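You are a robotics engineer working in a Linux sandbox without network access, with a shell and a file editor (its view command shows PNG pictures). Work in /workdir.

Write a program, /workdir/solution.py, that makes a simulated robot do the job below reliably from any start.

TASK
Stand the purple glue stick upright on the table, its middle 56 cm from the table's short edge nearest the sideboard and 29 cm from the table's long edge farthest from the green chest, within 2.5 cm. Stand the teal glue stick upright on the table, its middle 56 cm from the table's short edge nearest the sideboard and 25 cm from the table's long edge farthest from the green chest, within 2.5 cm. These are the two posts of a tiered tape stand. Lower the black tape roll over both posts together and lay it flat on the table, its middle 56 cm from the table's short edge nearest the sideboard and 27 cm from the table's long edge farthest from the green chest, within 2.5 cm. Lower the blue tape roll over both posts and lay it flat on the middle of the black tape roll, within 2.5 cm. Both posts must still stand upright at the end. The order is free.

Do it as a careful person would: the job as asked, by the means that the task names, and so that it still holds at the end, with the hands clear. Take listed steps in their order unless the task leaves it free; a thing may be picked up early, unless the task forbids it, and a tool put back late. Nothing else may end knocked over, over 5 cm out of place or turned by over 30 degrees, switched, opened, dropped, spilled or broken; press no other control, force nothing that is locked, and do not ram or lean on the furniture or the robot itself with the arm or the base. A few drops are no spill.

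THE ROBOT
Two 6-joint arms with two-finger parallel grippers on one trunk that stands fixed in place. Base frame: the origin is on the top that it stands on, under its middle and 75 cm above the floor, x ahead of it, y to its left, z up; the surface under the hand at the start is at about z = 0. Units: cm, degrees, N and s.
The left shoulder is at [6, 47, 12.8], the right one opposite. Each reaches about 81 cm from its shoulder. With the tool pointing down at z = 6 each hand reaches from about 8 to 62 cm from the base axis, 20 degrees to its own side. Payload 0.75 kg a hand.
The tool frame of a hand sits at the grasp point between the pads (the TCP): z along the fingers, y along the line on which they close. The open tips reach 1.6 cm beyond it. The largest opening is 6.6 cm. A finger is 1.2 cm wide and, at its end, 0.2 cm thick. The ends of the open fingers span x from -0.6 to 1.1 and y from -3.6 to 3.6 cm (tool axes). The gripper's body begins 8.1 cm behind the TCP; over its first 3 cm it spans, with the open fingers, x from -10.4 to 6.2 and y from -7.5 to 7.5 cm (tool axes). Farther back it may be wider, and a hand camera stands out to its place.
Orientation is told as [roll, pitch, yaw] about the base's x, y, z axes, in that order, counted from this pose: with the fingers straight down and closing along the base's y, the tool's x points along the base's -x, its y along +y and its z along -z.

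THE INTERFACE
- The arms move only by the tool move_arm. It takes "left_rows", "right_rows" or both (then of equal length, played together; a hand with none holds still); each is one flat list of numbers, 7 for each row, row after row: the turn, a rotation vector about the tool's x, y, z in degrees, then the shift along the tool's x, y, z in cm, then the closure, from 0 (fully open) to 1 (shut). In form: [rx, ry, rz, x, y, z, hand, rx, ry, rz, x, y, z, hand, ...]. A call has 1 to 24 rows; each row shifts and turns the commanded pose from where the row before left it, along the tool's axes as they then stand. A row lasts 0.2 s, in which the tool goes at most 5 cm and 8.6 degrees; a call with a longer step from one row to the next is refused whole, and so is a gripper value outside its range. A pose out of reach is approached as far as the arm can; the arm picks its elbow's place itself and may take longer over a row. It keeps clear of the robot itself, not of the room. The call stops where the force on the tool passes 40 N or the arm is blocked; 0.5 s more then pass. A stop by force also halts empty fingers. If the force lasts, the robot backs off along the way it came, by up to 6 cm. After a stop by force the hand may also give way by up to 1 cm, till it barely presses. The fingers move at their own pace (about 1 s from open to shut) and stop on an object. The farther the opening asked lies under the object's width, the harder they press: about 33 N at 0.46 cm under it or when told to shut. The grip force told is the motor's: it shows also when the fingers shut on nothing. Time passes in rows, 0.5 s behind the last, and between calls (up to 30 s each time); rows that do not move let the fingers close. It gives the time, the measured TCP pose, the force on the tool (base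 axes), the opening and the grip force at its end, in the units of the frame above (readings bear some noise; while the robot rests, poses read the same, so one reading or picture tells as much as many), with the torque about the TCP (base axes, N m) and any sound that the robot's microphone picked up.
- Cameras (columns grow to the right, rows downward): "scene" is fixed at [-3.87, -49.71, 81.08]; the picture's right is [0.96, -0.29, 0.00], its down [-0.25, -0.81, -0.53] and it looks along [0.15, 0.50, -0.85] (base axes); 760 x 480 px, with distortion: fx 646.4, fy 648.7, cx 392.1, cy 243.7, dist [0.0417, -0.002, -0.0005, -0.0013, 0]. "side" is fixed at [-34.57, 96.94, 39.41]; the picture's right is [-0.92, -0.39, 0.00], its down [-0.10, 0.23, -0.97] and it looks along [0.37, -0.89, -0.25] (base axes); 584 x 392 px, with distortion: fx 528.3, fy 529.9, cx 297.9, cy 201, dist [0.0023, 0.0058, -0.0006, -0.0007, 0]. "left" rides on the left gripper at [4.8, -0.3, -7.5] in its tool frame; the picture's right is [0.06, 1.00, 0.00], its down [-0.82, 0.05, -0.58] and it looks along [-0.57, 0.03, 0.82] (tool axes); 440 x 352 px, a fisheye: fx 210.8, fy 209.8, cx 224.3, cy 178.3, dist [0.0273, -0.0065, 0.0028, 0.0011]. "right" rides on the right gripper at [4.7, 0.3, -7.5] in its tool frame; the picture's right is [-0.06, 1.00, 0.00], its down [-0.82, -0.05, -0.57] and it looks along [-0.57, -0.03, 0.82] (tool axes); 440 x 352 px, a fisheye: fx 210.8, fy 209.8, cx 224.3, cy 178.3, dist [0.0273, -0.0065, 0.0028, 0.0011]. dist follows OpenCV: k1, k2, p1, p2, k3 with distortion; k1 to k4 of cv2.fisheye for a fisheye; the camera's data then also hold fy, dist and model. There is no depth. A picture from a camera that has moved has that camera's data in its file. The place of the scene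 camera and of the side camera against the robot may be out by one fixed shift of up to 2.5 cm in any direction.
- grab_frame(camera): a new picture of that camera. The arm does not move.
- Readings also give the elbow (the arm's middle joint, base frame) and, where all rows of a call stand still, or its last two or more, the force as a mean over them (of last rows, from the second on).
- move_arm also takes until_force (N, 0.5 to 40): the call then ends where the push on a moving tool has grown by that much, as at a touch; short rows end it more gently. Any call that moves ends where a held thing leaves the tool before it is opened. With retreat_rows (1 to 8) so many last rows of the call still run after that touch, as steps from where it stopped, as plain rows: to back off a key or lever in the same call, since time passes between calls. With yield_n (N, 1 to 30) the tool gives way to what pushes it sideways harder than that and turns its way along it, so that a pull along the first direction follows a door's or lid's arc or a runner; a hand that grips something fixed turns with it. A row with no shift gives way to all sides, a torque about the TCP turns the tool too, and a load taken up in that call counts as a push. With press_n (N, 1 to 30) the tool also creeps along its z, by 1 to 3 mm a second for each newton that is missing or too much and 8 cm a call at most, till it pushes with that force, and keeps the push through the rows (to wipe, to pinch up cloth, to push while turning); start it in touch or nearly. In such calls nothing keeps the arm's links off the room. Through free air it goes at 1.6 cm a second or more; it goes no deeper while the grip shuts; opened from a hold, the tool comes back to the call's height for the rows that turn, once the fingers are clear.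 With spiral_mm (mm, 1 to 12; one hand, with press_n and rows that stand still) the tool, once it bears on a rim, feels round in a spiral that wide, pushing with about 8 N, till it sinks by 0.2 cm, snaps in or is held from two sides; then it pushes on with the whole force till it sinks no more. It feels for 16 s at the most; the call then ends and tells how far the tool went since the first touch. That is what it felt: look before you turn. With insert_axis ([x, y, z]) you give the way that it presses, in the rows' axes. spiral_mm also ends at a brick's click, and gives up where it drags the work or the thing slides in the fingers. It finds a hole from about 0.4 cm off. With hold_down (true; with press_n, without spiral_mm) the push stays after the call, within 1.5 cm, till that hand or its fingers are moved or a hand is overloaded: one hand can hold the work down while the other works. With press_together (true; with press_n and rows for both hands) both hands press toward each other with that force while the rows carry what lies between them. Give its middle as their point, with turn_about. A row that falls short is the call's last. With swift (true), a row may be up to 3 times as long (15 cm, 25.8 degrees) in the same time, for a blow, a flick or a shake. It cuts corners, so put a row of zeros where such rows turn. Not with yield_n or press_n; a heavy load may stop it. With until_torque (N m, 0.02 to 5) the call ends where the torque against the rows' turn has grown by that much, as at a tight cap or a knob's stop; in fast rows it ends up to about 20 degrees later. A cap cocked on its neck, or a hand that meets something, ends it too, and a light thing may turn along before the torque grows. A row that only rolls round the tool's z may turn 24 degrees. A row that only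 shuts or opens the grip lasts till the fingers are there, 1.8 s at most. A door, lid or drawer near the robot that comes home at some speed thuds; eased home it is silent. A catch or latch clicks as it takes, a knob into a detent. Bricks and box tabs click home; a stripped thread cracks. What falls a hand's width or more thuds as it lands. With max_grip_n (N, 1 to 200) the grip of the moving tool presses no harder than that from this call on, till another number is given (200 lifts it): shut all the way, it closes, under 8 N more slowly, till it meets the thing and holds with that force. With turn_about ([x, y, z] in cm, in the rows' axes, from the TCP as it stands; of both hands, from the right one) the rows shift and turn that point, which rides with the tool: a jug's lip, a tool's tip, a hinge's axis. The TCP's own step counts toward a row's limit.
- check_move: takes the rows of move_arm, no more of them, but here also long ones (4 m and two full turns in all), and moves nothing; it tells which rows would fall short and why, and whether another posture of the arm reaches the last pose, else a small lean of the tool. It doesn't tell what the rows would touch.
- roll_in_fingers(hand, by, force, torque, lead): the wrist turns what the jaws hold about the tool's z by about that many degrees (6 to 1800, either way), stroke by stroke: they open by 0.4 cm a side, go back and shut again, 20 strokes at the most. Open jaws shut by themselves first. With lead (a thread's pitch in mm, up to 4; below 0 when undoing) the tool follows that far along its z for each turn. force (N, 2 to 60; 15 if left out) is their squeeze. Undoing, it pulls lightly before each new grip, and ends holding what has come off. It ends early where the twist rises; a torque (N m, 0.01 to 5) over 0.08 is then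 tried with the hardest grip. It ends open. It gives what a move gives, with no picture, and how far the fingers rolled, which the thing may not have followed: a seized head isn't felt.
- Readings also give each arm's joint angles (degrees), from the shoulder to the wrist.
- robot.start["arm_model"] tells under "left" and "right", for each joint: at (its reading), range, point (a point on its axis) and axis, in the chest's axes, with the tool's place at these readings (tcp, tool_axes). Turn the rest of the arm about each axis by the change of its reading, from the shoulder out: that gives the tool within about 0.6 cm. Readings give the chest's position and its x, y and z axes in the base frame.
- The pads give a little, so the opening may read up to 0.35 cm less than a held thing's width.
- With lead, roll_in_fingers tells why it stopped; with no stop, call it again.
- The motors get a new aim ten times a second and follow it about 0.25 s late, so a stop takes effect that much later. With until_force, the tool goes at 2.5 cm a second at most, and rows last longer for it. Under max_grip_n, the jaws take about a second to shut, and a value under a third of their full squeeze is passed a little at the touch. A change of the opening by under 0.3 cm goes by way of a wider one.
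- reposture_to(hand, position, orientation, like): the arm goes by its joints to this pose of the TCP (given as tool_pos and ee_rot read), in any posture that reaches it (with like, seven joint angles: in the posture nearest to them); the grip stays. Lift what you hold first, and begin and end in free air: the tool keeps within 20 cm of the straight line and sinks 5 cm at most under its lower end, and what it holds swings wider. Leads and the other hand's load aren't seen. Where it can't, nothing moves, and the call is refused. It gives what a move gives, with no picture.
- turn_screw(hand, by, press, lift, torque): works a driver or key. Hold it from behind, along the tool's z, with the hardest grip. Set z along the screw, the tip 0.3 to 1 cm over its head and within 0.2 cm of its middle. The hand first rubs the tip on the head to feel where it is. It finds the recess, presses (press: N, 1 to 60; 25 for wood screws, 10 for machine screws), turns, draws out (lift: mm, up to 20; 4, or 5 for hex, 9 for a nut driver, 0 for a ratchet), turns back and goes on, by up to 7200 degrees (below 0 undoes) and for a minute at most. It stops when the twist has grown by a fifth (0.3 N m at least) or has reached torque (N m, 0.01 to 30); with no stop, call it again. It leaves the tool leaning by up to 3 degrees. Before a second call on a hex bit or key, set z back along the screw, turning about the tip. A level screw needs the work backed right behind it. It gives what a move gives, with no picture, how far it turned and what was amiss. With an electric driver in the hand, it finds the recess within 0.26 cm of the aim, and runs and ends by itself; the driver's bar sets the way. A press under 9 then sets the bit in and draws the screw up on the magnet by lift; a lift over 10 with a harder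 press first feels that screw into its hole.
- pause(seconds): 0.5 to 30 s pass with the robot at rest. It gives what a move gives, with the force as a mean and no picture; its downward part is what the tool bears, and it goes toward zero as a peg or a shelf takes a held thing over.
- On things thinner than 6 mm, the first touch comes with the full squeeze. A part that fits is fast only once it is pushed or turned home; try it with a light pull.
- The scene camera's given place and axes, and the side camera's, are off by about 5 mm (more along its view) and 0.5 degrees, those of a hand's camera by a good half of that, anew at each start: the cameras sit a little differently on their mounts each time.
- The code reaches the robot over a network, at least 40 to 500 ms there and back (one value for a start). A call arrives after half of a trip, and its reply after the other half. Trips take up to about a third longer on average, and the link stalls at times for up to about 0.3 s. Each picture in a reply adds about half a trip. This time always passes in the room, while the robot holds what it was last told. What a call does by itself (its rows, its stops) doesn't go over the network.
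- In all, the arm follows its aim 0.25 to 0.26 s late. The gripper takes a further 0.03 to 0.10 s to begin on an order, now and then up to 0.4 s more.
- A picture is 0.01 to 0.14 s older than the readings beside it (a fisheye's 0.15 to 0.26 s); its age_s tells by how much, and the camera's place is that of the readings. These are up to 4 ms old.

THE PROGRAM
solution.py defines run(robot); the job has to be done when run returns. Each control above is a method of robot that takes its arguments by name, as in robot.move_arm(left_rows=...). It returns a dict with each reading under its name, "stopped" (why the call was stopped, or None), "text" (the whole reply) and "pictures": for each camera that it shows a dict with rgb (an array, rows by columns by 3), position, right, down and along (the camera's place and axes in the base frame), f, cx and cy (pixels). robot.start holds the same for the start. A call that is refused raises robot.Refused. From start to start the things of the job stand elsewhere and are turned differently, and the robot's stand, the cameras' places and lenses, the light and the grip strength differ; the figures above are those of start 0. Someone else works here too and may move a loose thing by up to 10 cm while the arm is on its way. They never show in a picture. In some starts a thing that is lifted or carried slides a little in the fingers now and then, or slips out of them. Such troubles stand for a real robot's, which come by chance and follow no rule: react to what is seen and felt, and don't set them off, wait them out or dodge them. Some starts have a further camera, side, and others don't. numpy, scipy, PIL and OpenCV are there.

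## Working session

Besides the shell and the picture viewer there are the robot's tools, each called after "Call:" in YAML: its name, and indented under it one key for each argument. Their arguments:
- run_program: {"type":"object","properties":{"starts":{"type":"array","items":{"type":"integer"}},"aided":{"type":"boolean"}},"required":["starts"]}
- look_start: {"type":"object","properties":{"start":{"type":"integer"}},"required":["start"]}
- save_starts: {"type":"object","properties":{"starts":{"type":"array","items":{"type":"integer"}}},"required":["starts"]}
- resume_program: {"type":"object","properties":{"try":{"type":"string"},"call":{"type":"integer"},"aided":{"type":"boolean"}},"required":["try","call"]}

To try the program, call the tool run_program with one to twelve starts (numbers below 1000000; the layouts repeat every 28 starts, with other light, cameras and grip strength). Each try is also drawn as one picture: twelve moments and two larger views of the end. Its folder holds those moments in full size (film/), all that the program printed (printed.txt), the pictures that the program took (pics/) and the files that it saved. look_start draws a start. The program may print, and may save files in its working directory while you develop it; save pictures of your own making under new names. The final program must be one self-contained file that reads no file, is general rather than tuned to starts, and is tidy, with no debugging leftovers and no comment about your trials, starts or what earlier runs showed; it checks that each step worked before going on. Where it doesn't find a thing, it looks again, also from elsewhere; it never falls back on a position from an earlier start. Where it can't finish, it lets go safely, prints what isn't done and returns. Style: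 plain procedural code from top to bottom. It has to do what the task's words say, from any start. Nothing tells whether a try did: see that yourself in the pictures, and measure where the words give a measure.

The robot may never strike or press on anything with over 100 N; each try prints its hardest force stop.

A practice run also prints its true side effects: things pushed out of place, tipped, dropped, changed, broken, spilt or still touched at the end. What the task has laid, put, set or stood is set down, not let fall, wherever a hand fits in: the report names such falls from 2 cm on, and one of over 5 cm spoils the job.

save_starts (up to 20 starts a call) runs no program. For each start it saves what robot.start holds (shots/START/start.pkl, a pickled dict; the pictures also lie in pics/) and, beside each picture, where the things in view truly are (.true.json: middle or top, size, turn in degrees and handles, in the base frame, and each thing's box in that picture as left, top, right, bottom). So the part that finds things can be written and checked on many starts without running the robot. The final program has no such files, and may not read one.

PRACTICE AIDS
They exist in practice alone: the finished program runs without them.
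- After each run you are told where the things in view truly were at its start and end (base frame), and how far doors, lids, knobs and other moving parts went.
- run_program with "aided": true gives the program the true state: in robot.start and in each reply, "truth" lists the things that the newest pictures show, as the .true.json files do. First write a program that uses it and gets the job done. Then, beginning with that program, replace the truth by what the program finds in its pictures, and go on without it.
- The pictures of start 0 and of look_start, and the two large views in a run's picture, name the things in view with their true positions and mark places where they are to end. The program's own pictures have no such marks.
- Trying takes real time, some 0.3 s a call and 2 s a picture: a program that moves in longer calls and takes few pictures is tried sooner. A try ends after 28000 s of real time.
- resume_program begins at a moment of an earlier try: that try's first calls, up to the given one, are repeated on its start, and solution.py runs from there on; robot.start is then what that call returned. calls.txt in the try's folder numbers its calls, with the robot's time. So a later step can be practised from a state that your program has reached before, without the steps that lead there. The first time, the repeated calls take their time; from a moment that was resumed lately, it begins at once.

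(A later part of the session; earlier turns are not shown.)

Call:
run_program:
  starts: [113,128,129,131,132,133,135,136,137,138]
  aided: true

```text
start 113: the program ran to its end; ended at 341 s after 231 calls; force stops 0; side effects: none; picture: runs/015_start113/film.png
truly, at the start (base frame, cm): glue stick middle [30.0, -13.9, 4.9], turned 42.0 degrees; work table top [32.6, 14.2, 0.0], turned 90.0 degrees; glue stick middle [21.0, 3.9, 4.9], turned -122.0 degrees; duct tape middle [13.0, -17.2, 2.4], turned -59.0 degrees; masking tape middle [11.4, 10.8, 1.3], turned -84.0 degrees; tub lid middle [32.0, 21.8, 7.4], turned 83.0 degrees; wooden stick middle [48.8, 2.1, 7.0], turned 158.0 degrees; fruit bread pack middle [46.9, 2.7, 3.0], turned -135.0 degrees; cake pack middle [46.1, 14.7, 3.1], turned 150.0 degrees; ice cream tub middle [32.0, 21.8, 3.8], turned 83.0 degrees; rubber stamp middle [37.0, -13.0, 3.9], turned 100.0 degrees; wooden bowl middle [54.0, 9.8, 3.1], turned 90.0 degrees; wafer pack middle [54.8, 8.0, 2.0], turned 155.0 degrees; drink sachet middle [55.9, 18.6, 4.8], turned 89.0 degrees; drink sachet middle [56.0, 18.8, 3.9], turned 86.0 degrees; drink sachet middle [56.1, 18.6, 3.1], turned 92.0 degrees
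truly, at the end (base frame, cm): glue stick middle [18.8, -6.5, 4.9], turned 57.0 degrees; work table top [32.6, 14.2, 0.0], turned 90.0 degrees; glue stick middle [15.6, -6.4, 4.9], turned -122.0 degrees; duct tape middle [17.3, -5.3, 2.4], turned -90.0 degrees; masking tape middle [17.2, -5.3, 6.1], turned -82.0 degrees; pressed-flat bag blank middle [50.4, 41.1, 1.2], its own corners [[60.0, 39.8, 1.7], [47.6, 50.3, 1.0], [40.9, 42.5, 0.5], [53.3, 31.9, 1.1]], 100% lying open; pressed-flat bag blank middle [52.6, 40.8, 1.5], its own corners [[61.8, 37.9, 1.9], [51.3, 50.4, 1.5], [43.5, 43.8, 0.9], [53.9, 31.3, 1.4]], 100% lying open; top blank of the fanned pile middle [54.8, 42.6, 1.9], its own corners [[62.2, 37.6, 2.1], [53.7, 49.8, 1.9], [54.2, 51.8, 2.0], [63.4, 38.4, 2.2]], 52% lying open; pressed-flat bag blank middle [55.2, 42.3, 1.8], its own corners [[64.2, 38.9, 2.0], [54.4, 51.9, 1.8], [46.2, 45.7, 1.3], [56.0, 32.7, 1.6]], 100% lying open; pressed-flat bag blank middle [55.4, 40.9, 1.6], its own corners [[64.6, 38.1, 1.8], [54.0, 50.4, 1.6], [46.2, 43.7, 1.0], [56.8, 31.4, 1.3]], 100% lying open; index card middle [41.0, -38.0, 0.1], turned 178.0 degrees; plain paper slip middle [32.8, 41.6, 0.1], its own corners [[39.0, 34.8, 0.1], [41.1, 45.6, 0.1], [26.6, 48.4, 0.1], [24.5, 37.6, 0.1]], 100% lying open; clear plastic bag middle [31.7, 41.4, 0.8], its own corners [[38.5, 31.3, 0.0], [40.5, 50.2, 0.0], [19.9, 50.8, 0.2], [18.2, 34.5, 0.2]], 100% lying open; pressed-flat bag blank middle [57.2, 40.9, 1.3], its own corners [[66.7, 39.1, 1.4], [54.7, 50.2, 1.4], [47.8, 42.6, 0.8], [59.7, 31.5, 1.0]], 100% lying open; plain paper slip middle [31.7, 41.8, 0.1], its own corners [[38.2, 35.3, 0.1], [39.8, 46.2, 0.1], [25.1, 48.3, 0.1], [23.6, 37.4, 0.1]], 100%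 lying open; plain paper slip middle [30.6, 42.0, 0.0], its own corners [[37.5, 35.9, 0.0], [38.4, 46.8, 0.1], [23.7, 48.1, 0.0], [22.7, 37.2, 0.0]], 100% lying open
truly, parts that move: kitchen scale tare button slides from 0 (shut) to 2 (open) mm: -0 at the start, -0 to -0 on the way, -0 at the end
The tape stand is built.

start 128: the program ran to its end; ended at 374 s after 231 calls; force stops 0; side effects: none; picture: runs/015_start128/film.png
truly, at the start (base frame, cm): glue stick middle [15.7, -10.8, 4.9], turned -125.0 degrees; work table top [32.6, 19.2, 0.0], turned 90.0 degrees; glue stick middle [20.6, 15.3, 4.9], turned 62.0 degrees; duct tape middle [5.3, -18.7, 2.4], turned 100.0 degrees; masking tape middle [4.5, 18.4, 1.3], turned -158.0 degrees; rubber stamp middle [37.0, -8.0, 3.9], turned 100.0 degrees; tub lid middle [32.0, 26.8, 7.4], turned 83.0 degrees; ink pad middle [35.0, -19.0, 0.8], turned 90.0 degrees; ice cream tub middle [32.0, 26.8, 3.8], turned 83.0 degrees; wooden stick middle [48.8, 7.1, 7.0], turned 158.0 degrees; cake pack middle [46.1, 19.7, 3.1], turned 150.0 degrees; fruit bread pack middle [46.9, 7.7, 3.0], turned -135.0 degrees; index card middle [41.0, -33.0, 0.1], turned 178.0 degrees; wooden bowl middle [54.0, 14.8, 3.1], turned 90.0 degrees; drink sachet middle [55.9, 23.6, 4.8], turned 89.0 degrees; wafer pack middle [54.8, 13.0, 2.0], turned 155.0 degrees
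truly, at the end (base frame, cm): glue stick middle [18.7, -1.5, 4.9], turned -125.0 degrees; work table top [32.6, 19.2, 0.0], turned 90.0 degrees; glue stick middle [15.7, -1.5, 4.9], turned 77.0 degrees; duct tape middle [17.1, -0.4, 2.4], turned 145.0 degrees; masking tape middle [17.2, -0.4, 6.1], turned -160.0 degrees; pressed-flat bag blank middle [50.4, 46.1, 1.2], its own corners [[60.0, 44.8, 1.7], [47.6, 55.3, 1.0], [40.9, 47.5, 0.5], [53.3, 36.9, 1.1]], 100% lying open; pressed-flat bag blank middle [52.6, 45.8, 1.5], its own corners [[61.8, 42.9, 1.9], [51.3, 55.4, 1.5], [43.5, 48.8, 0.9], [53.9, 36.3, 1.4]], 100% lying open; top blank of the fanned pile middle [54.8, 47.6, 1.9], its own corners [[62.2, 42.6, 2.1], [53.7, 54.8, 1.9], [54.2, 56.8, 2.0], [63.4, 43.4, 2.2]], 52% lying open; pressed-flat bag blank middle [55.2, 47.3, 1.8], its own corners [[64.2, 43.9, 2.0], [54.4, 56.9, 1.8], [46.2, 50.7, 1.3], [56.0, 37.7, 1.6]], 100% lying open; pressed-flat bag blank middle [55.4, 45.9, 1.6], its own corners [[64.6, 43.1, 1.8], [54.0, 55.4, 1.6], [46.2, 48.7, 1.0], [56.8, 36.4, 1.3]], 100% lying open; pressed-flat bag blank middle [57.2, 45.9, 1.3], its own corners [[66.7, 44.1, 1.4], [54.7, 55.2, 1.4], [47.8, 47.6, 0.8], [59.7, 36.5, 1.0]], 100% lying open; pressed-flat bag blank middle [58.0, 44.4, 1.1], its own corners [[67.6, 43.7, 1.3], [54.5, 53.4, 1.2], [48.4, 45.1, 0.7], [61.5, 35.4, 0.8]], 100% lying open; plain paper slip middle [32.8, 46.6, 0.1], its own corners [[39.0, 39.8, 0.1], [41.1, 50.6, 0.1], [26.6, 53.4, 0.1], [24.5, 42.6, 0.1]], 100% lying open; clear plastic bag middle [31.7, 46.4, 0.8], its own corners [[38.5, 36.3, 0.0], [40.5, 55.2, 0.0], [19.9, 55.8, 0.2], [18.2, 39.5, 0.2]], 100% lying open; pressed-flat bag blank middle [58.8, 45.8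, 1.1], its own corners [[68.3, 44.3, 1.2], [56.0, 55.0, 1.2], [49.3, 47.2, 0.7], [61.6, 36.6, 0.7]], 100% lying open; plain paper slip middle [31.7, 46.8, 0.1], its own corners [[38.2, 40.3, 0.1], [39.8, 51.2, 0.1], [25.1, 53.3, 0.1], [23.6, 42.4, 0.1]], 100% lying open
truly, parts that move: kitchen scale tare button slides from 0 (shut) to 2 (open) mm: -0 at the start, -0 to -0 on the way, -0 at the end
The tape stand is built.

start 129: the simulator could not run this start; take another

start 131: the program ran to its end; ended at 365 s after 229 calls; force stops 0; side effects: none; picture: runs/015_start131/film.png
truly, at the start (base frame, cm): glue stick middle [23.1, -11.2, 4.9], turned 107.0 degrees; work table top [32.6, 14.2, 0.0], turned 90.0 degrees; glue stick middle [22.2, 3.6, 4.9], turned -57.0 degrees; duct tape middle [9.9, -18.7, 2.4], turned -49.0 degrees; masking tape middle [7.0, 24.9, 1.3], turned -107.0 degrees; tub lid middle [32.0, 21.8, 7.4], turned 83.0 degrees; cake pack middle [46.1, 14.7, 3.1], turned 150.0 degrees; ice cream tub middle [32.0, 21.8, 3.8], turned 83.0 degrees; wooden stick middle [48.8, 2.1, 7.0], turned 158.0 degrees; fruit bread pack middle [46.9, 2.7, 3.0], turned -135.0 degrees; drink sachet middle [55.9, 18.6, 4.8], turned 89.0 degrees; drink sachet middle [56.0, 18.8, 3.9], turned 86.0 degrees; wooden bowl middle [54.0, 9.8, 3.1], turned 90.0 degrees; drink sachet middle [56.1, 18.6, 3.1], turned 92.0 degrees; drink sachet middle [56.2, 18.8, 2.3], turned 89.0 degrees; wafer pack middle [54.8, 8.0, 2.0], turned 155.0 degrees
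truly, at the end (base frame, cm): glue stick middle [18.7, -6.2, 4.9], turned 106.0 degrees; work table top [32.6, 14.2, 0.0], turned 90.0 degrees; glue stick middle [15.6, -6.1, 4.9], turned -57.0 degrees; duct tape middle [17.1, -4.9, 2.4], turned -35.0 degrees; masking tape middle [17.2, -5.2, 6.1], turned -62.0 degrees; pressed-flat bag blank middle [50.4, 41.1, 1.2], its own corners [[60.0, 39.8, 1.7], [47.6, 50.3, 1.0], [40.9, 42.5, 0.5], [53.3, 31.9, 1.1]], 100% lying open; pressed-flat bag blank middle [52.6, 40.8, 1.5], its own corners [[61.8, 37.9, 1.9], [51.3, 50.4, 1.5], [43.5, 43.8, 0.9], [53.9, 31.3, 1.4]], 100% lying open; top blank of the fanned pile middle [54.8, 42.6, 1.9], its own corners [[62.2, 37.6, 2.1], [53.7, 49.8, 1.9], [54.2, 51.8, 2.0], [63.4, 38.4, 2.2]], 52% lying open; pressed-flat bag blank middle [55.2, 42.3, 1.8], its own corners [[64.2, 38.9, 2.0], [54.4, 51.9, 1.8], [46.2, 45.7, 1.3], [56.0, 32.7, 1.6]], 100% lying open; pressed-flat bag blank middle [55.4, 40.9, 1.6], its own corners [[64.6, 38.1, 1.8], [54.0, 50.4, 1.6], [46.2, 43.7, 1.0], [56.8, 31.4, 1.3]], 100% lying open; pressed-flat bag blank middle [56.0, 41.5, 1.4], its own corners [[65.4, 39.7, 1.6], [53.6, 50.9, 1.4], [46.5, 43.4, 0.8], [58.4, 32.2, 1.2]], 100% lying open; index card middle [41.0, -38.0, 0.1], turned 178.0 degrees; pressed-flat bag blank middle [57.2, 40.9, 1.3], its own corners [[66.7, 39.1, 1.4], [54.7, 50.2, 1.4], [47.8, 42.6, 0.8], [59.7, 31.5, 1.0]], 100% lying open; plain paper slip middle [32.8, 41.6, 0.1], its own corners [[39.0, 34.8, 0.1], [41.1, 45.6, 0.1], [26.6, 48.4, 0.1], [24.5, 37.6, 0.1]], 100% lying open; clear plastic bag middle [31.7, 41.4, 0.8], its own corners [[38.5, 31.3, 0.0], [40.5, 50.2, 0.0], [19.9, 50.8, 0.2], [18.2, 34.5, 0.2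]], 100% lying open; plain paper slip middle [31.7, 41.8, 0.1], its own corners [[38.2, 35.3, 0.1], [39.8, 46.2, 0.1], [25.1, 48.3, 0.1], [23.6, 37.4, 0.1]], 100% lying open
truly, parts that move: kitchen scale tare button slides from 0 (shut) to 2 (open) mm: -0 at the start, -0 to -0 on the way, -0 at the end
The tape stand is built.

start 132: the simulator could not run this start; take another

start 133: the program ran to its end; ended at 501 s after 356 calls; force stops 0; side effects: none; picture: runs/015_start133/film.png
truly, at the start (base frame, cm): glue stick middle [28.0, -6.8, 4.9], turned -155.0 degrees; work table top [32.6, 14.2, 0.0], turned 90.0 degrees; glue stick middle [22.1, 1.6, 4.9], turned 116.0 degrees; duct tape middle [5.0, -22.6, 2.4], turned -20.0 degrees; masking tape middle [4.3, 14.8, 1.3], turned -22.0 degrees; wooden stick middle [48.8, 2.1, 7.0], turned 158.0 degrees; fruit bread pack middle [46.9, 2.7, 3.0], turned -135.0 degrees; tub lid middle [32.0, 21.8, 7.4], turned 83.0 degrees; cake pack middle [46.1, 14.7, 3.1], turned 150.0 degrees; index card middle [41.0, -38.0, 0.1], turned 178.0 degrees; ice cream tub middle [32.0, 21.8, 3.8], turned 83.0 degrees; rubber stamp middle [37.0, -13.0, 3.9], turned 100.0 degrees; wooden bowl middle [54.0, 9.8, 3.1], turned 90.0 degrees; wafer pack middle [54.8, 8.0, 2.0], turned 155.0 degrees; ink pad middle [35.0, -24.0, 0.8], turned 90.0 degrees; drink sachet middle [55.9, 18.6, 4.8], turned 89.0 degrees
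truly, at the end (base frame, cm): glue stick middle [18.9, -7.8, 4.9], turned -154.0 degrees; work table top [32.6, 14.2, 0.0], turned 90.0 degrees; glue stick middle [15.8, -7.7, 4.9], turned 108.0 degrees; duct tape middle [17.4, -6.6, 2.4], turned 74.0 degrees; masking tape middle [17.4, -6.7, 6.1], turned -14.0 degrees; pressed-flat bag blank middle [50.4, 41.1, 1.2], its own corners [[60.0, 39.8, 1.7], [47.6, 50.3, 1.0], [40.9, 42.5, 0.5], [53.3, 31.9, 1.1]], 100% lying open; pressed-flat bag blank middle [52.6, 40.8, 1.5], its own corners [[61.8, 37.9, 1.9], [51.3, 50.4, 1.5], [43.5, 43.8, 0.9], [53.9, 31.3, 1.4]], 100% lying open; top blank of the fanned pile middle [54.8, 42.6, 1.9], its own corners [[62.2, 37.6, 2.1], [53.7, 49.8, 1.9], [54.2, 51.8, 2.0], [63.4, 38.4, 2.2]], 52% lying open; pressed-flat bag blank middle [55.2, 42.3, 1.8], its own corners [[64.2, 38.9, 2.0], [54.4, 51.9, 1.8], [46.2, 45.7, 1.3], [56.0, 32.7, 1.6]], 100% lying open; pressed-flat bag blank middle [55.4, 40.9, 1.6], its own corners [[64.6, 38.1, 1.8], [54.0, 50.4, 1.6], [46.2, 43.7, 1.0], [56.8, 31.4, 1.3]], 100% lying open; pressed-flat bag blank middle [56.0, 41.5, 1.4], its own corners [[65.4, 39.7, 1.6], [53.6, 50.9, 1.4], [46.5, 43.4, 0.8], [58.4, 32.2, 1.2]], 100% lying open; pressed-flat bag blank middle [57.2, 40.9, 1.3], its own corners [[66.7, 39.1, 1.4], [54.7, 50.2, 1.4], [47.8, 42.6, 0.8], [59.7, 31.5, 1.0]], 100% lying open; kitchen scale middle [61.0, -49.0, 0.9], turned 94.0 degrees; plain paper slip middle [32.8, 41.6, 0.1], its own corners [[39.0, 34.8, 0.1], [41.1, 45.6, 0.1], [26.6, 48.4, 0.1], [24.5, 37.6, 0.1]], 100% lying open; clear plastic bag middle [31.7, 41.4, 0.8], its own corners [[38.5, 31.3, 0.0], [40.5, 50.2, 0.0], [19.9, 50.8, 0.2], [18.2, 34.5, 0.2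]], 100% lying open; index card middle [41.0, -38.0, 0.1], turned 178.0 degrees
truly, parts that move: kitchen scale tare button slides from 0 (shut) to 2 (open) mm: -0 at the start, -0 to -0 on the way, -0 at the end
Looking again: the black tape roll isn't where it was
Looking again: the black tape roll met something on the way down
The tape stand is built.

start 135: the program ran to its end; ended at 401 s after 239 calls; force stops 0; side effects: none; picture: runs/015_start135/film.png
truly, at the start (base frame, cm): glue stick middle [20.1, -10.6, 4.9], turned -30.0 degrees; work table top [32.6, 19.2, 0.0], turned 90.0 degrees; glue stick middle [29.2, 7.2, 4.9], turned 81.0 degrees; duct tape middle [4.2, -22.3, 2.4], turned -158.0 degrees; masking tape middle [3.1, 19.8, 1.3], turned -56.0 degrees; rubber stamp middle [37.0, -8.0, 3.9], turned 100.0 degrees; wooden stick middle [48.8, 7.1, 7.0], turned 158.0 degrees; ink pad middle [35.0, -19.0, 0.8], turned 90.0 degrees; tub lid middle [32.0, 26.8, 7.4], turned 83.0 degrees; fruit bread pack middle [46.9, 7.7, 3.0], turned -135.0 degrees; cake pack middle [46.1, 19.7, 3.1], turned 150.0 degrees; ice cream tub middle [32.0, 26.8, 3.8], turned 83.0 degrees; wooden bowl middle [54.0, 14.8, 3.1], turned 90.0 degrees; wafer pack middle [54.8, 13.0, 2.0], turned 155.0 degrees; index card middle [41.0, -33.0, 0.1], turned 178.0 degrees; drink sachet middle [55.9, 23.6, 4.8], turned 89.0 degrees
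truly, at the end (base frame, cm): glue stick middle [18.5, -1.5, 4.9], turned -29.0 degrees; work table top [32.6, 19.2, 0.0], turned 90.0 degrees; glue stick middle [15.6, -1.5, 4.9], turned 66.0 degrees; duct tape middle [17.0, -0.3, 2.4], turned -160.0 degrees; masking tape middle [17.0, -0.4, 6.1], turned -45.0 degrees; pressed-flat bag blank middle [50.4, 46.1, 1.2], its own corners [[60.0, 44.8, 1.7], [47.6, 55.3, 1.0], [40.9, 47.5, 0.5], [53.3, 36.9, 1.1]], 100% lying open; pressed-flat bag blank middle [52.6, 45.8, 1.5], its own corners [[61.8, 42.9, 1.9], [51.3, 55.4, 1.5], [43.5, 48.8, 0.9], [53.9, 36.3, 1.4]], 100% lying open; top blank of the fanned pile middle [54.8, 47.6, 1.9], its own corners [[62.2, 42.6, 2.1], [53.7, 54.8, 1.9], [54.2, 56.8, 2.0], [63.4, 43.4, 2.2]], 52% lying open; pressed-flat bag blank middle [55.2, 47.3, 1.8], its own corners [[64.2, 43.9, 2.0], [54.4, 56.9, 1.8], [46.2, 50.7, 1.3], [56.0, 37.7, 1.6]], 100% lying open; pressed-flat bag blank middle [55.4, 45.9, 1.6], its own corners [[64.6, 43.1, 1.8], [54.0, 55.4, 1.6], [46.2, 48.7, 1.0], [56.8, 36.4, 1.3]], 100% lying open; pressed-flat bag blank middle [56.0, 46.5, 1.4], its own corners [[65.4, 44.7, 1.6], [53.6, 55.9, 1.4], [46.5, 48.4, 0.8], [58.4, 37.2, 1.2]], 100% lying open; pressed-flat bag blank middle [57.2, 45.9, 1.3], its own corners [[66.7, 44.1, 1.4], [54.7, 55.2, 1.4], [47.8, 47.6, 0.8], [59.7, 36.5, 1.0]], 100% lying open; plain paper slip middle [32.8, 46.6, 0.1], its own corners [[39.0, 39.8, 0.1], [41.1, 50.6, 0.1], [26.6, 53.4, 0.1], [24.5, 42.6, 0.1]], 100% lying open; clear plastic bag middle [31.7, 46.4, 0.8], its own corners [[38.5, 36.3, 0.0], [40.5, 55.2, 0.0], [19.9, 55.8, 0.2], [18.2, 39.5, 0.2]], 100% lying open; plain paper slip middle [31.7, 46.8, 0.1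], its own corners [[38.2, 40.3, 0.1], [39.8, 51.2, 0.1], [25.1, 53.3, 0.1], [23.6, 42.4, 0.1]], 100% lying open; pressed-flat bag blank middle [58.0, 44.4, 1.1], its own corners [[67.6, 43.7, 1.3], [54.5, 53.4, 1.2], [48.4, 45.1, 0.7], [61.5, 35.4, 0.8]], 100% lying open
truly, parts that move: kitchen scale tare button slides from 0 (shut) to 2 (open) mm: -0 at the start, -0 to -0 on the way, -0 at the end
The tape stand is built.

start 136: the program ran to its end; ended at 697 s after 403 calls; force stops 0; side effects: none; picture: runs/015_start136/film.png
truly, at the start (base frame, cm): glue stick middle [24.6, -21.3, 4.9], turned -11.0 degrees; work table top [32.6, 14.2, 0.0], turned 90.0 degrees; glue stick middle [24.7, 6.2, 4.9], turned -163.0 degrees; duct tape middle [12.3, -17.9, 2.4], turned -11.0 degrees; masking tape middle [6.2, 23.2, 1.3], turned 9.0 degrees; wooden stick middle [48.8, 2.1, 7.0], turned 158.0 degrees; fruit bread pack middle [46.9, 2.7, 3.0], turned -135.0 degrees; tub lid middle [32.0, 21.8, 7.4], turned 83.0 degrees; cake pack middle [46.1, 14.7, 3.1], turned 150.0 degrees; rubber stamp middle [37.0, -13.0, 3.9], turned 100.0 degrees; ice cream tub middle [32.0, 21.8, 3.8], turned 83.0 degrees; wooden bowl middle [54.0, 9.8, 3.1], turned 90.0 degrees; wafer pack middle [54.8, 8.0, 2.0], turned 155.0 degrees; drink sachet middle [55.9, 18.6, 4.8], turned 89.0 degrees; drink sachet middle [56.0, 18.8, 3.9], turned 86.0 degrees; drink sachet middle [56.1, 18.6, 3.1], turned 92.0 degrees
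truly, at the end (base frame, cm): glue stick middle [18.5, -6.5, 4.9], turned -26.0 degrees; work table top [32.6, 14.2, 0.0], turned 90.0 degrees; glue stick middle [15.4, -6.3, 4.9], turned -163.0 degrees; duct tape middle [16.9, -5.1, 2.4], turned 4.0 degrees; masking tape middle [17.1, -5.2, 6.1], turned 45.0 degrees; pressed-flat bag blank middle [50.5, 41.1, 1.2], its own corners [[60.0, 39.7, 1.7], [47.6, 50.3, 1.0], [40.9, 42.4, 0.5], [53.3, 31.9, 1.1]], 100% lying open; pressed-flat bag blank middle [52.6, 40.8, 1.5], its own corners [[61.8, 37.9, 1.9], [51.3, 50.4, 1.5], [43.5, 43.8, 0.9], [53.9, 31.3, 1.4]], 100% lying open; top blank of the fanned pile middle [54.8, 42.6, 1.9], its own corners [[62.3, 37.5, 2.1], [53.8, 49.8, 1.9], [54.2, 51.8, 2.0], [63.4, 38.3, 2.2]], 52% lying open; pressed-flat bag blank middle [55.2, 42.3, 1.8], its own corners [[64.3, 38.9, 2.0], [54.5, 51.9, 1.8], [46.2, 45.7, 1.3], [56.0, 32.7, 1.6]], 100% lying open; pressed-flat bag blank middle [55.4, 40.9, 1.6], its own corners [[64.6, 38.1, 1.8], [54.0, 50.4, 1.6], [46.2, 43.7, 1.0], [56.8, 31.3, 1.3]], 100% lying open; index card middle [41.0, -38.0, 0.1], turned 178.0 degrees; pressed-flat bag blank middle [57.2, 40.8, 1.3], its own corners [[66.7, 39.1, 1.4], [54.8, 50.1, 1.4], [47.8, 42.6, 0.8], [59.7, 31.5, 1.0]], 100% lying open; plain paper slip middle [32.8, 41.6, 0.1], its own corners [[39.0, 34.8, 0.1], [41.1, 45.6, 0.1], [26.6, 48.4, 0.1], [24.5, 37.6, 0.1]], 100% lying open; clear plastic bag middle [31.7, 41.4, 0.8], its own corners [[38.5, 31.2, 0.0], [40.5, 50.2, 0.0], [20.0, 50.7, 0.2], [18.3, 34.5, 0.2]], 100% lying open; plain paper slip middle [31.7, 41.8, 0.1], its own corners [[38.3, 35.3, 0.1], [39.8, 46.2, 0.1], [25.1, 48.3, 0.1], [23.6, 37.4, 0.1]], 100%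 lying open; pressed-flat bag blank middle [58.0, 39.4, 1.1], its own corners [[67.6, 38.7, 1.3], [54.5, 48.3, 1.2], [48.4, 40.0, 0.7], [61.5, 30.4, 0.8]], 100% lying open
truly, parts that move: kitchen scale tare button slides from 0 (shut) to 2 (open) mm: -0 at the start, -0 to -0 on the way, -0 at the end
Looking again: stopped in row 1 (left hand): the held thing left the tool
The tape stand is built.

start 137: the program ran to its end; ended at 428 s after 272 calls; force stops 0; side effects: none; picture: runs/015_start137/film.png
truly, at the start (base frame, cm): glue stick middle [14.4, -13.6, 4.9], turned 31.0 degrees; work table top [32.6, 19.2, 0.0], turned 90.0 degrees; glue stick middle [28.2, 1.2, 4.9], turned -174.0 degrees; duct tape middle [19.1, -26.2, 2.4], turned -88.0 degrees; masking tape middle [14.0, 26.3, 1.3], turned 22.0 degrees; tub lid middle [32.0, 26.8, 7.4], turned 83.0 degrees; wooden stick middle [48.8, 7.1, 7.0], turned 158.0 degrees; fruit bread pack middle [46.9, 7.7, 3.0], turned -135.0 degrees; cake pack middle [46.1, 19.7, 3.1], turned 150.0 degrees; ice cream tub middle [32.0, 26.8, 3.8], turned 83.0 degrees; ink pad middle [35.0, -19.0, 0.8], turned 90.0 degrees; rubber stamp middle [37.0, -8.0, 3.9], turned 100.0 degrees; wooden bowl middle [54.0, 14.8, 3.1], turned 90.0 degrees; wafer pack middle [54.8, 13.0, 2.0], turned 155.0 degrees; drink sachet middle [55.9, 23.6, 4.8], turned 89.0 degrees; drink sachet middle [56.0, 23.8, 3.9], turned 86.0 degrees
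truly, at the end (base frame, cm): glue stick middle [18.6, -1.7, 4.9], turned 0.0 degrees; work table top [32.6, 19.2, 0.0], turned 90.0 degrees; glue stick middle [15.6, -1.7, 4.9], turned -174.0 degrees; duct tape middle [17.2, -0.7, 2.4], turned -85.0 degrees; masking tape middle [17.2, -0.6, 6.1], turned 45.0 degrees; pressed-flat bag blank middle [50.4, 46.1, 1.2], its own corners [[60.0, 44.8, 1.7], [47.6, 55.3, 1.0], [40.9, 47.5, 0.5], [53.3, 36.9, 1.1]], 100% lying open; pressed-flat bag blank middle [52.6, 45.8, 1.5], its own corners [[61.8, 42.9, 1.9], [51.3, 55.4, 1.5], [43.5, 48.8, 0.9], [53.9, 36.3, 1.4]], 100% lying open; top blank of the fanned pile middle [54.8, 47.6, 1.9], its own corners [[62.2, 42.6, 2.1], [53.7, 54.8, 1.9], [54.2, 56.8, 2.0], [63.4, 43.4, 2.2]], 52% lying open; pressed-flat bag blank middle [55.2, 47.3, 1.8], its own corners [[64.2, 43.9, 2.0], [54.4, 56.9, 1.8], [46.2, 50.7, 1.3], [56.0, 37.7, 1.6]], 100% lying open; pressed-flat bag blank middle [55.4, 45.9, 1.6], its own corners [[64.6, 43.1, 1.8], [54.0, 55.4, 1.6], [46.2, 48.7, 1.0], [56.8, 36.4, 1.3]], 100% lying open; pressed-flat bag blank middle [56.0, 46.5, 1.4], its own corners [[65.4, 44.7, 1.6], [53.6, 55.9, 1.4], [46.5, 48.4, 0.8], [58.4, 37.2, 1.2]], 100% lying open; pressed-flat bag blank middle [57.2, 45.9, 1.3], its own corners [[66.7, 44.1, 1.4], [54.7, 55.2, 1.4], [47.8, 47.6, 0.8], [59.7, 36.5, 1.0]], 100% lying open; pressed-flat bag blank middle [58.0, 44.4, 1.1], its own corners [[67.6, 43.7, 1.3], [54.5, 53.4, 1.2], [48.4, 45.1, 0.7], [61.5, 35.4, 0.8]], 100% lying open; plain paper slip middle [32.8, 46.6, 0.1], its own corners [[39.0, 39.8, 0.1], [41.1, 50.6, 0.1], [26.6, 53.4, 0.1], [24.5, 42.6, 0.1]], 100% lying open; clear plastic bag middle [31.7, 46.4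, 0.8], its own corners [[38.5, 36.3, 0.0], [40.5, 55.2, 0.0], [19.9, 55.8, 0.2], [18.2, 39.5, 0.2]], 100% lying open; pressed-flat bag blank middle [58.8, 45.8, 1.1], its own corners [[68.3, 44.3, 1.2], [56.0, 55.0, 1.2], [49.3, 47.2, 0.7], [61.6, 36.6, 0.7]], 100% lying open
truly, parts that move: kitchen scale tare button slides from 0 (shut) to 2 (open) mm: -0 at the start, -0 to -0 on the way, -0 at the end
Looking again: the black tape roll isn't where it was
The tape stand is built.

start 138: the program ran to its end; ended at 292 s after 231 calls; force stops 0; side effects: none; picture: runs/015_start138/film.png
truly, at the start (base frame, cm): glue stick middle [17.0, -34.2, 4.9], turned -110.0 degrees; work table top [32.6, 9.2, 0.0], turned 90.0 degrees; glue stick middle [17.3, -1.8, 4.9], turned 32.0 degrees; duct tape middle [15.2, -24.8, 2.4], turned 6.0 degrees; masking tape middle [10.7, 25.1, 1.3], turned 174.0 degrees; tub lid middle [32.0, 16.8, 7.4], turned 83.0 degrees; wooden stick middle [48.8, -2.9, 7.0], turned 158.0 degrees; fruit bread pack middle [46.9, -2.3, 3.0], turned -135.0 degrees; rubber stamp middle [37.0, -18.0, 3.9], turned 100.0 degrees; ice cream tub middle [32.0, 16.8, 3.8], turned 83.0 degrees; cake pack middle [46.1, 9.7, 3.1], turned 150.0 degrees; wooden bowl middle [54.0, 4.8, 3.1], turned 90.0 degrees; wafer pack middle [54.8, 3.0, 2.0], turned 155.0 degrees; ink pad middle [35.0, -29.0, 0.8], turned 90.0 degrees; packing box middle [26.0, -54.0, 2.5], turned 92.0 degrees; drink sachet middle [55.9, 13.6, 4.8], turned 89.0 degrees
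truly, at the end (base frame, cm): glue stick middle [18.4, -11.7, 4.9], turned -169.0 degrees; glue stick middle [15.4, -11.8, 4.9], turned 31.0 degrees; duct tape middle [16.9, -10.5, 2.4], turned 7.0 degrees; masking tape middle [17.0, -10.7, 6.1], turned -138.0 degrees; index card middle [41.0, -43.0, 0.1], turned 178.0 degrees; pressed-flat bag blank middle [50.4, 36.1, 1.2], its own corners [[60.0, 34.8, 1.7], [47.6, 45.3, 1.0], [40.9, 37.5, 0.5], [53.3, 26.9, 1.1]], 100% lying open; top bag of the finished pile middle [49.8, 59.2, 2.1], its own corners [[56.4, 52.5, 1.8], [53.2, 68.5, 2.2], [43.1, 66.5, 2.2], [46.3, 50.5, 1.7]], 100% lying open; top blank of the fanned pile middle [54.8, 37.6, 1.9], its own corners [[62.2, 32.6, 2.1], [53.7, 44.8, 1.9], [54.2, 46.8, 2.0], [63.4, 33.4, 2.2]], 52% lying open; second bag of the finished pile middle [49.9, 59.8, 2.0], its own corners [[56.6, 53.2, 1.7], [53.3, 69.1, 2.1], [43.2, 67.0, 2.1], [46.5, 51.1, 1.6]], 100% lying open; pressed-flat bag blank middle [52.6, 35.8, 1.5], its own corners [[61.8, 32.9, 1.9], [51.3, 45.4, 1.5], [43.5, 38.8, 0.9], [53.9, 26.3, 1.4]], 100% lying open; pressed-flat bag blank middle [55.2, 37.3, 1.8], its own corners [[64.2, 33.9, 2.0], [54.4, 46.9, 1.8], [46.2, 40.7, 1.3], [56.0, 27.7, 1.6]], 100% lying open; pressed-flat bag blank middle [55.4, 35.9, 1.6], its own corners [[64.6, 33.1, 1.8], [54.0, 45.4, 1.6], [46.2, 38.7, 1.0], [56.8, 26.4, 1.3]], 100% lying open; pressed-flat bag blank middle [56.0, 36.5, 1.4], its own corners [[65.4, 34.7, 1.6], [53.6, 45.9, 1.4], [46.5, 38.4, 0.8], [58.4, 27.2, 1.2]], 100% lying open; pressed-flat bag blank middle [57.2, 35.9, 1.3], its own corners [[66.7, 34.1, 1.4], [54.8, 45.2, 1.4], [47.8, 37.6, 0.8], [59.7, 26.5, 1.0]], 100% lying open; pressed-flat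 waffle bag middle [49.9, 63.7, 1.9], its own corners [[57.1, 57.4, 1.9], [52.5, 73.0, 1.9], [42.6, 70.1, 1.8], [47.3, 54.4, 1.8]], 100% lying open; plain paper slip middle [32.8, 36.6, 0.1], its own corners [[39.0, 29.8, 0.1], [41.1, 40.6, 0.1], [26.6, 43.4, 0.1], [24.5, 32.6, 0.1]], 100% lying open
truly, parts that move: kitchen scale tare button slides from 0 (shut) to 2 (open) mm: -0 at the start, -0 to -0 on the way, -0 at the end
The tape stand is built.
```

```bash
cd /workdir; ls runs | grep 015; for s in 113 128 131 133 135 136 137 138; do echo "== $s"; grep -h "mount\|calibrate 4 \|corner\|goal" runs/015_start$s/notes.txt | cut -d' ' -f3- | tr '\n' ';'; echo; done; grep -n "TROUBLE\|====\|plan\|survey" runs/015_start133/notes.txt runs/015_start136/notes.txt | cut -c1-220
```

```text
015_start113
015_start128
015_start129
015_start131
015_start132
015_start133
015_start135
015_start136
015_start137
015_start138
== 113
mount right [-0.29 -0.22  0.26] 0.45;mount left [-0.07  0.3  -0.38] 0.53;calibrate 4 [129, 154, 128, 167, 150, 0, 96, 125, 161, 136] 9;corner [20, 11] 11.44 8.92;goal [17.07 -6.1   0.  ] [ 0.   0.  -0.1];
== 128
mount right [ 0.13  0.   -0.32] 0.58;mount left [-0.17  0.03 -0.13] 0.51;calibrate 4 [203, 223, 214, 218, 140, 61, 139, 168, 205, 170] 10;corner [22, 12] 16.74 10.34;goal [16.73 -0.97  0.  ] [0.  0.  0.9];
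== 131
mount right [ 0.07 -0.15 -0.07] 0.52;mount left [-0.23 -0.17  0.46] 0.56;calibrate 4 [160, 190, 188, 182, 158, 82, 149, 132, 171, 172] 10;corner [24, 11] 17.23 8.78;goal [17.08 -6.01  0.  ] [0.  0.  0.5];
== 133
mount right [-0.01 -0.09  0.1 ] 0.52;mount left [ 0.   -0.17 -0.37] 0.57;calibrate 4 [168, 221, 221, 195, 162, 0, 124, 152, 188, 142] 9;corner [22, 10] 13.82 5.22;goal [16.32 -6.88  0.  ] [0.  0.  0.5];
== 135
mount right [-0.45 -0.12  0.02] 0.44;mount left [ 0.45  0.07 -0.49] 0.47;calibrate 4 [195, 228, 217, 206, 156, 98, 185, 129, 237, 198] 10;corner [27, 11] 19.22 8.47;goal [17.24 -1.08  0.  ] [0.  0.  0.8];
== 136
mount right [-0.17  0.22  0.4 ] 0.53;mount left [ 0.06 -0.18 -0.2 ] 0.56;calibrate 4 [161, 199, 170, 182, 144, 33, 133, 115, 159, 153] 10;corner [22, 9] 17.25 8.18;goal [16.95 -6.16  0.  ] [0.  0.  0.6];
== 137
mount right [-0.26 -0.26  0.06] 0.49;mount left [0.1  0.07 0.18] 0.41;calibrate 4 [172, 197, 181, 189, 161, 106, 133, 137, 189, 177] 10;corner [21, 14] 15.31 9.83;goal [16.61 -1.03  0.  ] [0.  0.  0.8];
== 138
mount right [ 0.22 -0.04 -0.46] 0.5;mount left [-0.26  0.12 -0.12] 0.5;calibrate 4 [158, 193, 162, 216, 163, 83, 103, 131, 134, 140] 10;corner [21, 8] 16.93 6.03;goal [ 16.67 -11.3    0.  ] [0.  0.  0.5];
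runs/015_start133/notes.txt:5:[6 t=6.6] survey 0
runs/015_start133/notes.txt:43:[33 t=43.5] ==== step purple [17.82 -7.38  0.  ]
runs/015_start133/notes.txt:44:[33 t=43.5] plan purple right cost 0. grip [27.11 -6.41  7.9 ] [-0. -0.  0.] end [18.02 -7.38  7.9 ] [0. 0. 0.] axis [0. 0. 1.]
runs/015_start133/notes.txt:93:[73 t=111.6] ==== step teal [14.89 -7.36  0.  ]
runs/015_start133/notes.txt:94:[73 t=111.6] plan teal right cost 0.46 grip [21.26  1.88  7.9 ] [-0. -0.  0.] end [15.09 -7.36  7.9 ] [0. 0. 0.] axis [0. 0. 1.]
runs/015_start133/notes.txt:144:[113 t=147.5] ==== step black [16.37 -6.2   0.  ]
runs/015_start133/notes.txt:145:[113 t=147.5] plan black right cost 0.02 grip [  4.38 -17.35   3.5 ] [-0. -0.  0.] end [16.57 -1.42  3.5 ] [-0. -0.  0.] axis [0. 0. 1.]
runs/015_start133/notes.txt:159:[125 t=159.5] TROUBLE the black tape roll isn't where it was
runs/015_start133/notes.txt:161:[130 t=165.9] survey 1
runs/015_start133/notes.txt:191:[152 t=205.7] ==== step black [16.41 -6.22  0.  ]
runs/015_start133/notes.txt:192:[152 t=205.7] plan black right cost 0.85 grip [ 12.95 -15.57   3.5 ] [ -0.  -0. -75.] end [16.61 -1.45  3.5 ] [0. 0. 0.] axis [0. 0. 1.]
runs/015_start133/notes.txt:258:[207 t=270.4] TROUBLE the black tape roll met something on the way down
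runs/015_start133/notes.txt:261:[212 t=277.4] survey 2
runs/015_start133/notes.txt:289:[234 t=322.3] ==== step black [16.45 -6.22  0.  ]
runs/015_start133/notes.txt:290:[234 t=322.3] plan black right cost 1.02 grip [ 13.29 -16.62   3.5 ] [ -0.  -0. -90.] end [16.65 -1.44  3.5 ] [0. 0. 0.] axis [0. 0. 1.]
runs/015_start133/notes.txt:353:[281 t=387.1] ==== step blue [16.43 -6.18  4.8 ]
runs/015_start133/notes.txt:354:[281 t=387.1] plan blue left cost 0.27 grip [ 4.77 19.4   2.1 ] [ -0.  -0. -15.] end [16.63 -1.48  6.9 ] [0. 0. 0.] axis [0. 0. 1.]
runs/015_start133/notes.txt:416:[334 t=455.8] survey 3
runs/015_start136/notes.txt:5:[6 t=9.8] survey 0
runs/015_start136/notes.txt:43:[33 t=58.9] ==== step purple [18.45 -6.66  0.  ]
runs/015_start136/notes.txt:44:[33 t=58.9] plan purple right cost 0.23 grip [ 24.79 -21.21   7.9 ] [-0. -0. 15.] end [18.65 -6.66  7.9 ] [0. 0. 0.] axis [0. 0. 1.]
runs/015_start136/notes.txt:92:[71 t=138.2] ==== step teal [15.4  -6.54  0.  ]
runs/015_start136/notes.txt:93:[71 t=138.2] plan teal left cost 0.02 grip [24.71  6.11  7.9 ] [-0. -0.  0.] end [20.2  8.3  7.9] [0. 0. 0.] axis [0. 0. 1.]
runs/015_start136/notes.txt:142:[110 t=197.6] ==== step teal [15.4  -6.54  0.  ]
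runs/015_start136/notes.txt:143:[110 t=197.6] plan teal left cost 0. grip [20.12  8.3   7.9 ] [-0. -0.  0.] end [22.3  4.1  7.9] [0. 0. 0.] axis [0. 0. 1.]
runs/015_start136/notes.txt:192:[149 t=249.7] ==== step teal [15.4  -6.54  0.  ]
runs/015_start136/notes.txt:193:[149 t=249.7] plan teal left cost 0. grip [22.22  4.1   7.9 ] [-0. -0.  0.] end [11.8  4.1  7.9] [-0.  0.  0.] axis [0. 0. 1.]
runs/015_start136/notes.txt:243:[189 t=303.7] ==== step teal [15.4  -6.54  0.  ]
runs/015_start136/notes.txt:244:[189 t=303.7] plan teal right cost 0.52 grip [11.79  4.08  7.9 ] [-0. -0.  0.] end [15.6  -6.54  7.9 ] [0. 0. 0.] axis [0. 0. 1.]
runs/015_start136/notes.txt:295:[230 t=374.0] ==== step black [16.92 -5.25  0.  ]
runs/015_start136/notes.txt:296:[230 t=374.0] plan black right cost 0.19 grip [ 13.73 -13.39   3.5 ] [ -0.   0. -15.] end [17.12 -0.48  3.5 ] [0. 0. 0.] axis [0. 0. 1.]
runs/015_start136/notes.txt:357:[276 t=444.4] ==== step blue [16.96 -5.24  4.8 ]
runs/015_start136/notes.txt:358:[276 t=444.4] plan blue left cost 0.51 grip [ 7.38 27.42  2.1 ] [  0.   0. -15.] end [17.16 -0.54  6.9 ] [0. 0. 0.] axis [0. 0. 1.]
runs/015_start136/notes.txt:384:[302 t=490.8] TROUBLE stopped in row 1 (left hand): the held thing left the tool
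runs/015_start136/notes.txt:388:[311 t=505.3] survey 1
runs/015_start136/notes.txt:416:[333 t=558.9] ==== step blue [16.96 -5.25  4.8 ]
runs/015_start136/notes.txt:417:[333 t=558.9] plan blue left cost 0.59 grip [ 9.16 26.53  2.1 ] [  0.   0. -45.] end [17.16 -0.55  6.9 ] [0. 0. 0.] axis [0. 0. 1.]
runs/015_start136/notes.txt:477:[381 t=642.6] survey 2
```

```bash
cd /workdir && sed -n 192,260p runs/015_start133/notes.txt | cut -c1-190
```

```text
[152 t=205.7] plan black right cost 0.85 grip [ 12.95 -15.57   3.5 ] [ -0.  -0. -75.] end [16.61 -1.45  3.5 ] [0. 0. 0.] axis [0. 0. 1.]
[154 t=220.1]   travel [ 0.1   0.1  -0.12 -0.77 -1.11  0.44] length 44.33 stretch 0.
[156 t=220.9] look 40 right 78 drift [ 0.05  0.28  0.75 -0.27 -0.36  0.3 ] at [ 14.33 -16.57  12.29]
[156 t=220.9] confirm black [  8.27 -16.66   0.  ] moved 0.04 q 0.89
[157 t=222.3]   creep 10.97 [ 0.03 -0.09 -0.06 -0.05  0.21 -0.37] [1.7, 2.1, 6.2]
[158 t=223.3]   creep 9.64 [ 0.04 -0.04 -0.07  0.1   0.19 -0.01] [1.7, 2.6, 6.8]
[159 t=224.3]   creep 8.32 [-0.   -0.07 -0.03 -0.21 -0.26 -0.24] [1.5, 1.9, 5.4]
[160 t=225.2]   creep 7. [ 0.06 -0.01  0.07  0.2  -0.03 -0.08] [1.5, 1.6, 5.8]
[161 t=225.2] look 41 right 51 drift [ 0.16  0.08  0.31 -0.41 -0.25 -0.01] at [ 13.1  -15.83   6.62]
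[161 t=225.2] confirm black [  8.28 -16.69   0.  ] moved 0.03 q 0.9
[162 t=226.5]   creep 5.58 [-0.04 -0.09 -0.07 -0.07  0.09 -0.2 ] [0.9, 2.2, 6.1]
[163 t=227.3]   creep 4.54 [-0.01 -0.05 -0.01 -0.2   0.1  -0.08] [1.7, 2.2, 6.9]
[164 t=228.2]   creep 3.5 [ 0.04  0.02  0.   -0.01 -0.44  0.31] [1.9, 2.3, 6.7]
[165 t=228.2] look 42 right 14 drift [ 0.07  0.06  0.25 -0.35 -0.17  0.22] at [ 12.89 -15.64   3.45]
[165 t=228.2] confirm black [  8.28 -16.74   0.  ] moved 0.05 q 0.85
[167 t=229.4]     truth ('d', 9.0, -17.1, 2.4, 0)
[167 t=229.4] look 43 right 12 drift [ 0.05  0.11  0.13 -0.38 -0.12  0.02] at [ 12.92 -15.61   3.25]
[167 t=229.4] held black [ 0.28 -5.03  3.28] [-0.01  0.01 -1.  ] world [  8.02 -16.69  -0.05] [ 0. -0.  1.] q 0.88 opening 1.91
[168 t=230.8]   creep 5.67 [-0.06 -0.06 -0.28 -0.47  0.14  0.13] [0.3, -1.9, -11.9]
[169 t=232.0]   creep 8.08 [-0.11 -0.01  0.02 -0.07  0.09  0.29] [0.6, -1.0, -12.3]
[170 t=233.1]   creep 10.5 [-0.14 -0.07 -0.01  0.4   0.02  0.21] [-1.0, 0.2, -11.4]
[171 t=234.3]   creep 12.91 [-0.04  0.03 -0.03 -0.15 -0.22 -0.19] [1.0, -0.2, -11.1]
[172 t=235.5]   creep 15.33 [-0.03 -0.    0.02 -0.21 -0.25 -0.11] [0.5, -0.2, -11.2]
[173 t=235.5]     truth ('d', 8.9, -17.0, 14.5, 0)
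[173 t=235.5] look 44 right 71 drift [ 0.05  0.17 -0.29 -0.39 -0.11  0.04] at [ 12.88 -15.56  14.93]
[173 t=235.5] held black [ 0.3  -5.02  3.22] [-0.01  0.01 -1.  ] world [  7.99 -16.62  11.66] [-0.  0.  1.] q 0.89 opening 1.91
[174 t=238.6]   travel [ 0.02 -0.07 -0.08 -0.05  0.59  0.29] length 15.44 stretch 0.24
[175 t=238.6]     truth ('d', 17.8, -6.1, 14.7, 1)
[175 t=238.6] look 45 right 79 drift [-0.28 -0.3  -0.01 -0.04 -0.29 -1.76] at [17.12 -1.33 15.47]
[175 t=238.6] held black [ 0.34 -4.87  3.19] [-0.01  0.   -1.  ] world [16.64 -6.15 12.21] [ 0.01 -0.01  1.  ] q 0.79 opening 1.91
[175 t=238.6] confirm purple [17.92 -7.36  0.  ] moved 0.04 q 0.93
[176 t=239.7]   travel [ 0.07 -0.11 -0.21 -0.43  0.03  0.03] length 2.77 stretch 0.14
[177 t=239.7]     truth ('d', 15.3, -5.8, 14.3, 1)
[177 t=239.7] look 46 right 21 drift [ 0.81  0.13  0.18  0.18 -0.16 -0.7 ] at [15.55 -0.58 15.18]
[177 t=239.7] held black [ 0.32 -4.77  3.08] [ 0.   -0.01 -1.  ] world [15.34 -5.35 12.1 ] [-0.01 -0.01  1.  ] q 0.81 opening 1.91
[177 t=239.7] confirm teal [14.73 -7.15  0.  ] moved 0.25 q 0.7
[178 t=241.1]   settle [-0.03  0.14 -0.12 -0.2  -0.02 -0.  ]
[179 t=241.9]   creep 13.7 [ 0.    0.03  0.2   0.3  -0.05  0.04] [3.9, 18.2, 1.9]
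[180 t=242.6]   creep 12.98 [-0.04 -0.08  0.08  0.1  -0.06  0.04] [0.7, 2.6, 3.8]
[181 t=243.4]   creep 12.26 [ 0.01  0.05  0.42  0.4  -0.28  0.1 ] [0.2, 5.9, 9.1]
[182 t=244.3]   creep 11.54 [ 0.1   0.02  0.25  0.31 -0.19  0.21] [0.8, 5.7, 13.6]
[183 t=244.3]     truth ('g', 19.1, -7.9, 4.9, 2) ('d', 16.3, -6.5, 11.4, 11)
[183 t=244.3] look 47 right 59 drift [-0.16  0.11  0.07 -0.08 -0.14 -0.01] at [15.82 -1.31 11.68]
[183 t=244.3] held black [ 0.17 -5.04  2.8 ] [ 0.14  0.08 -0.99] world [15.73 -6.38  8.92] [-0.15  0.09  0.99] q 0.78 opening 1.97
[184 t=246.8]   creep 10.22 [ 0.32  0.1   2.07  2.37 -1.1  -0.17] [4.3, 11.0, 22.1]
[185 t=247.8]   creep 13.96 [-0.21 -0.1  -1.26 -1.17  0.95 -0.07] [-4.1, -16.0, -5.3]
[186 t=248.7]   creep 13.96 [-0.09 -0.04 -0.97 -1.2   0.66 -0.34] [-2.8, -7.3, -9.3]
[188 t=252.7]   travel [-0.12  0.12  0.35  0.08 -0.28  0.19] length 15. stretch 0.
[189 t=253.4]   creep 14.54 [-0.08 -0.07 -0.01  0.19 -0.08 -0.2 ] [-0.6, 1.4, 4.5]
[190 t=254.2]   creep 13.56 [-0.06 -0.06 -0.   -0.16  0.01 -0.27] [-1.2, 1.7, 4.5]
[191 t=255.0]   creep 12.59 [ 0.   -0.02  0.03 -0.1  -0.13  0.21] [-1.2, 1.2, 4.6]
[192 t=255.7]   creep 11.62 [ 0.08 -0.07 -0.02  0.56  0.09  0.17] [-0.4, 1.1, 4.7]
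[193 t=256.7]   creep 10.65 [ 0.15 -0.06 -0.02  0.02 -0.09 -0.61] [0.8, 1.6, 3.9]
[194 t=257.6]   creep 9.67 [-0.05 -0.04 -0.01 -0.19 -0.09  0.11] [0.6, 2.3, 4.5]
[195 t=258.3]   creep 8.7 [-0.03  0.06  0.05 -0.1  -0.12  0.1 ] [-0.7, 1.8, 4.8]
[196 t=259.3]   creep 7.73 [-0.09  0.01  0.01  0.12  0.18  0.22] [-0.2, 1.9, 5.2]
[197 t=260.1]   creep 6.75 [-0.03  0.05  0.04  0.21  0.14  0.22] [-0.5, 1.1, 4.4]
[198 t=261.0]   creep 5.78 [-0.01 -0.02 -0.03  0.22 -0.03  0.19] [0.3, 3.2, 5.3]
[199 t=261.8]   creep 4.81 [ 0.06  0.02 -0.06 -0.25 -0.01 -0.06] [0.0, 2.2, 4.4]
[200 t=262.5]   creep 3.84 [ 0.1  -0.06  0.02 -0.17 -0.17 -0.58] [1.4, 1.4, 4.3]
[201 t=263.5]   creep 2.86 [ 0.09  0.11  0.25  0.38 -0.4  -0.22] [0.0, 1.4, 14.0]
[203 t=265.6]   creep 5.12 [-0.03 -0.07 -0.28 -0.02 -0.07 -0.24] [-0.8, -1.0, -10.3]
[204 t=266.8]   creep 7.3 [-0.02 -0.03  0.   -0.09 -0.21  0.19] [0.7, -0.5, -10.6]
[205 t=268.1]   creep 9.48 [-0.21  0.06  0.06  0.3   0.22  0.55] [-0.2, -1.2, -9.8]
[206 t=269.2]   creep 11.66 [-0.01 -0.08 -0.09 -0.19 -0.21  0.14] [0.2, 0.0, -9.9]
[207 t=270.4]   creep 13.84 [-0.12  0.08 -0.02  0.25  0.21 -0.1 ] [-1.3, 0.6, -9.6]
[207 t=270.4] TROUBLE the black tape roll met something on the way down
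[208 t=270.4]     truth ('g', 18.9, -7.8, 4.9, 0) ('d', 9.4, -16.8, 2.4, 0)
[209 t=275.5]   travel [-0.09  0.01  0.15  1.79 -0.11  0.58] length 44.14 stretch 0.
```

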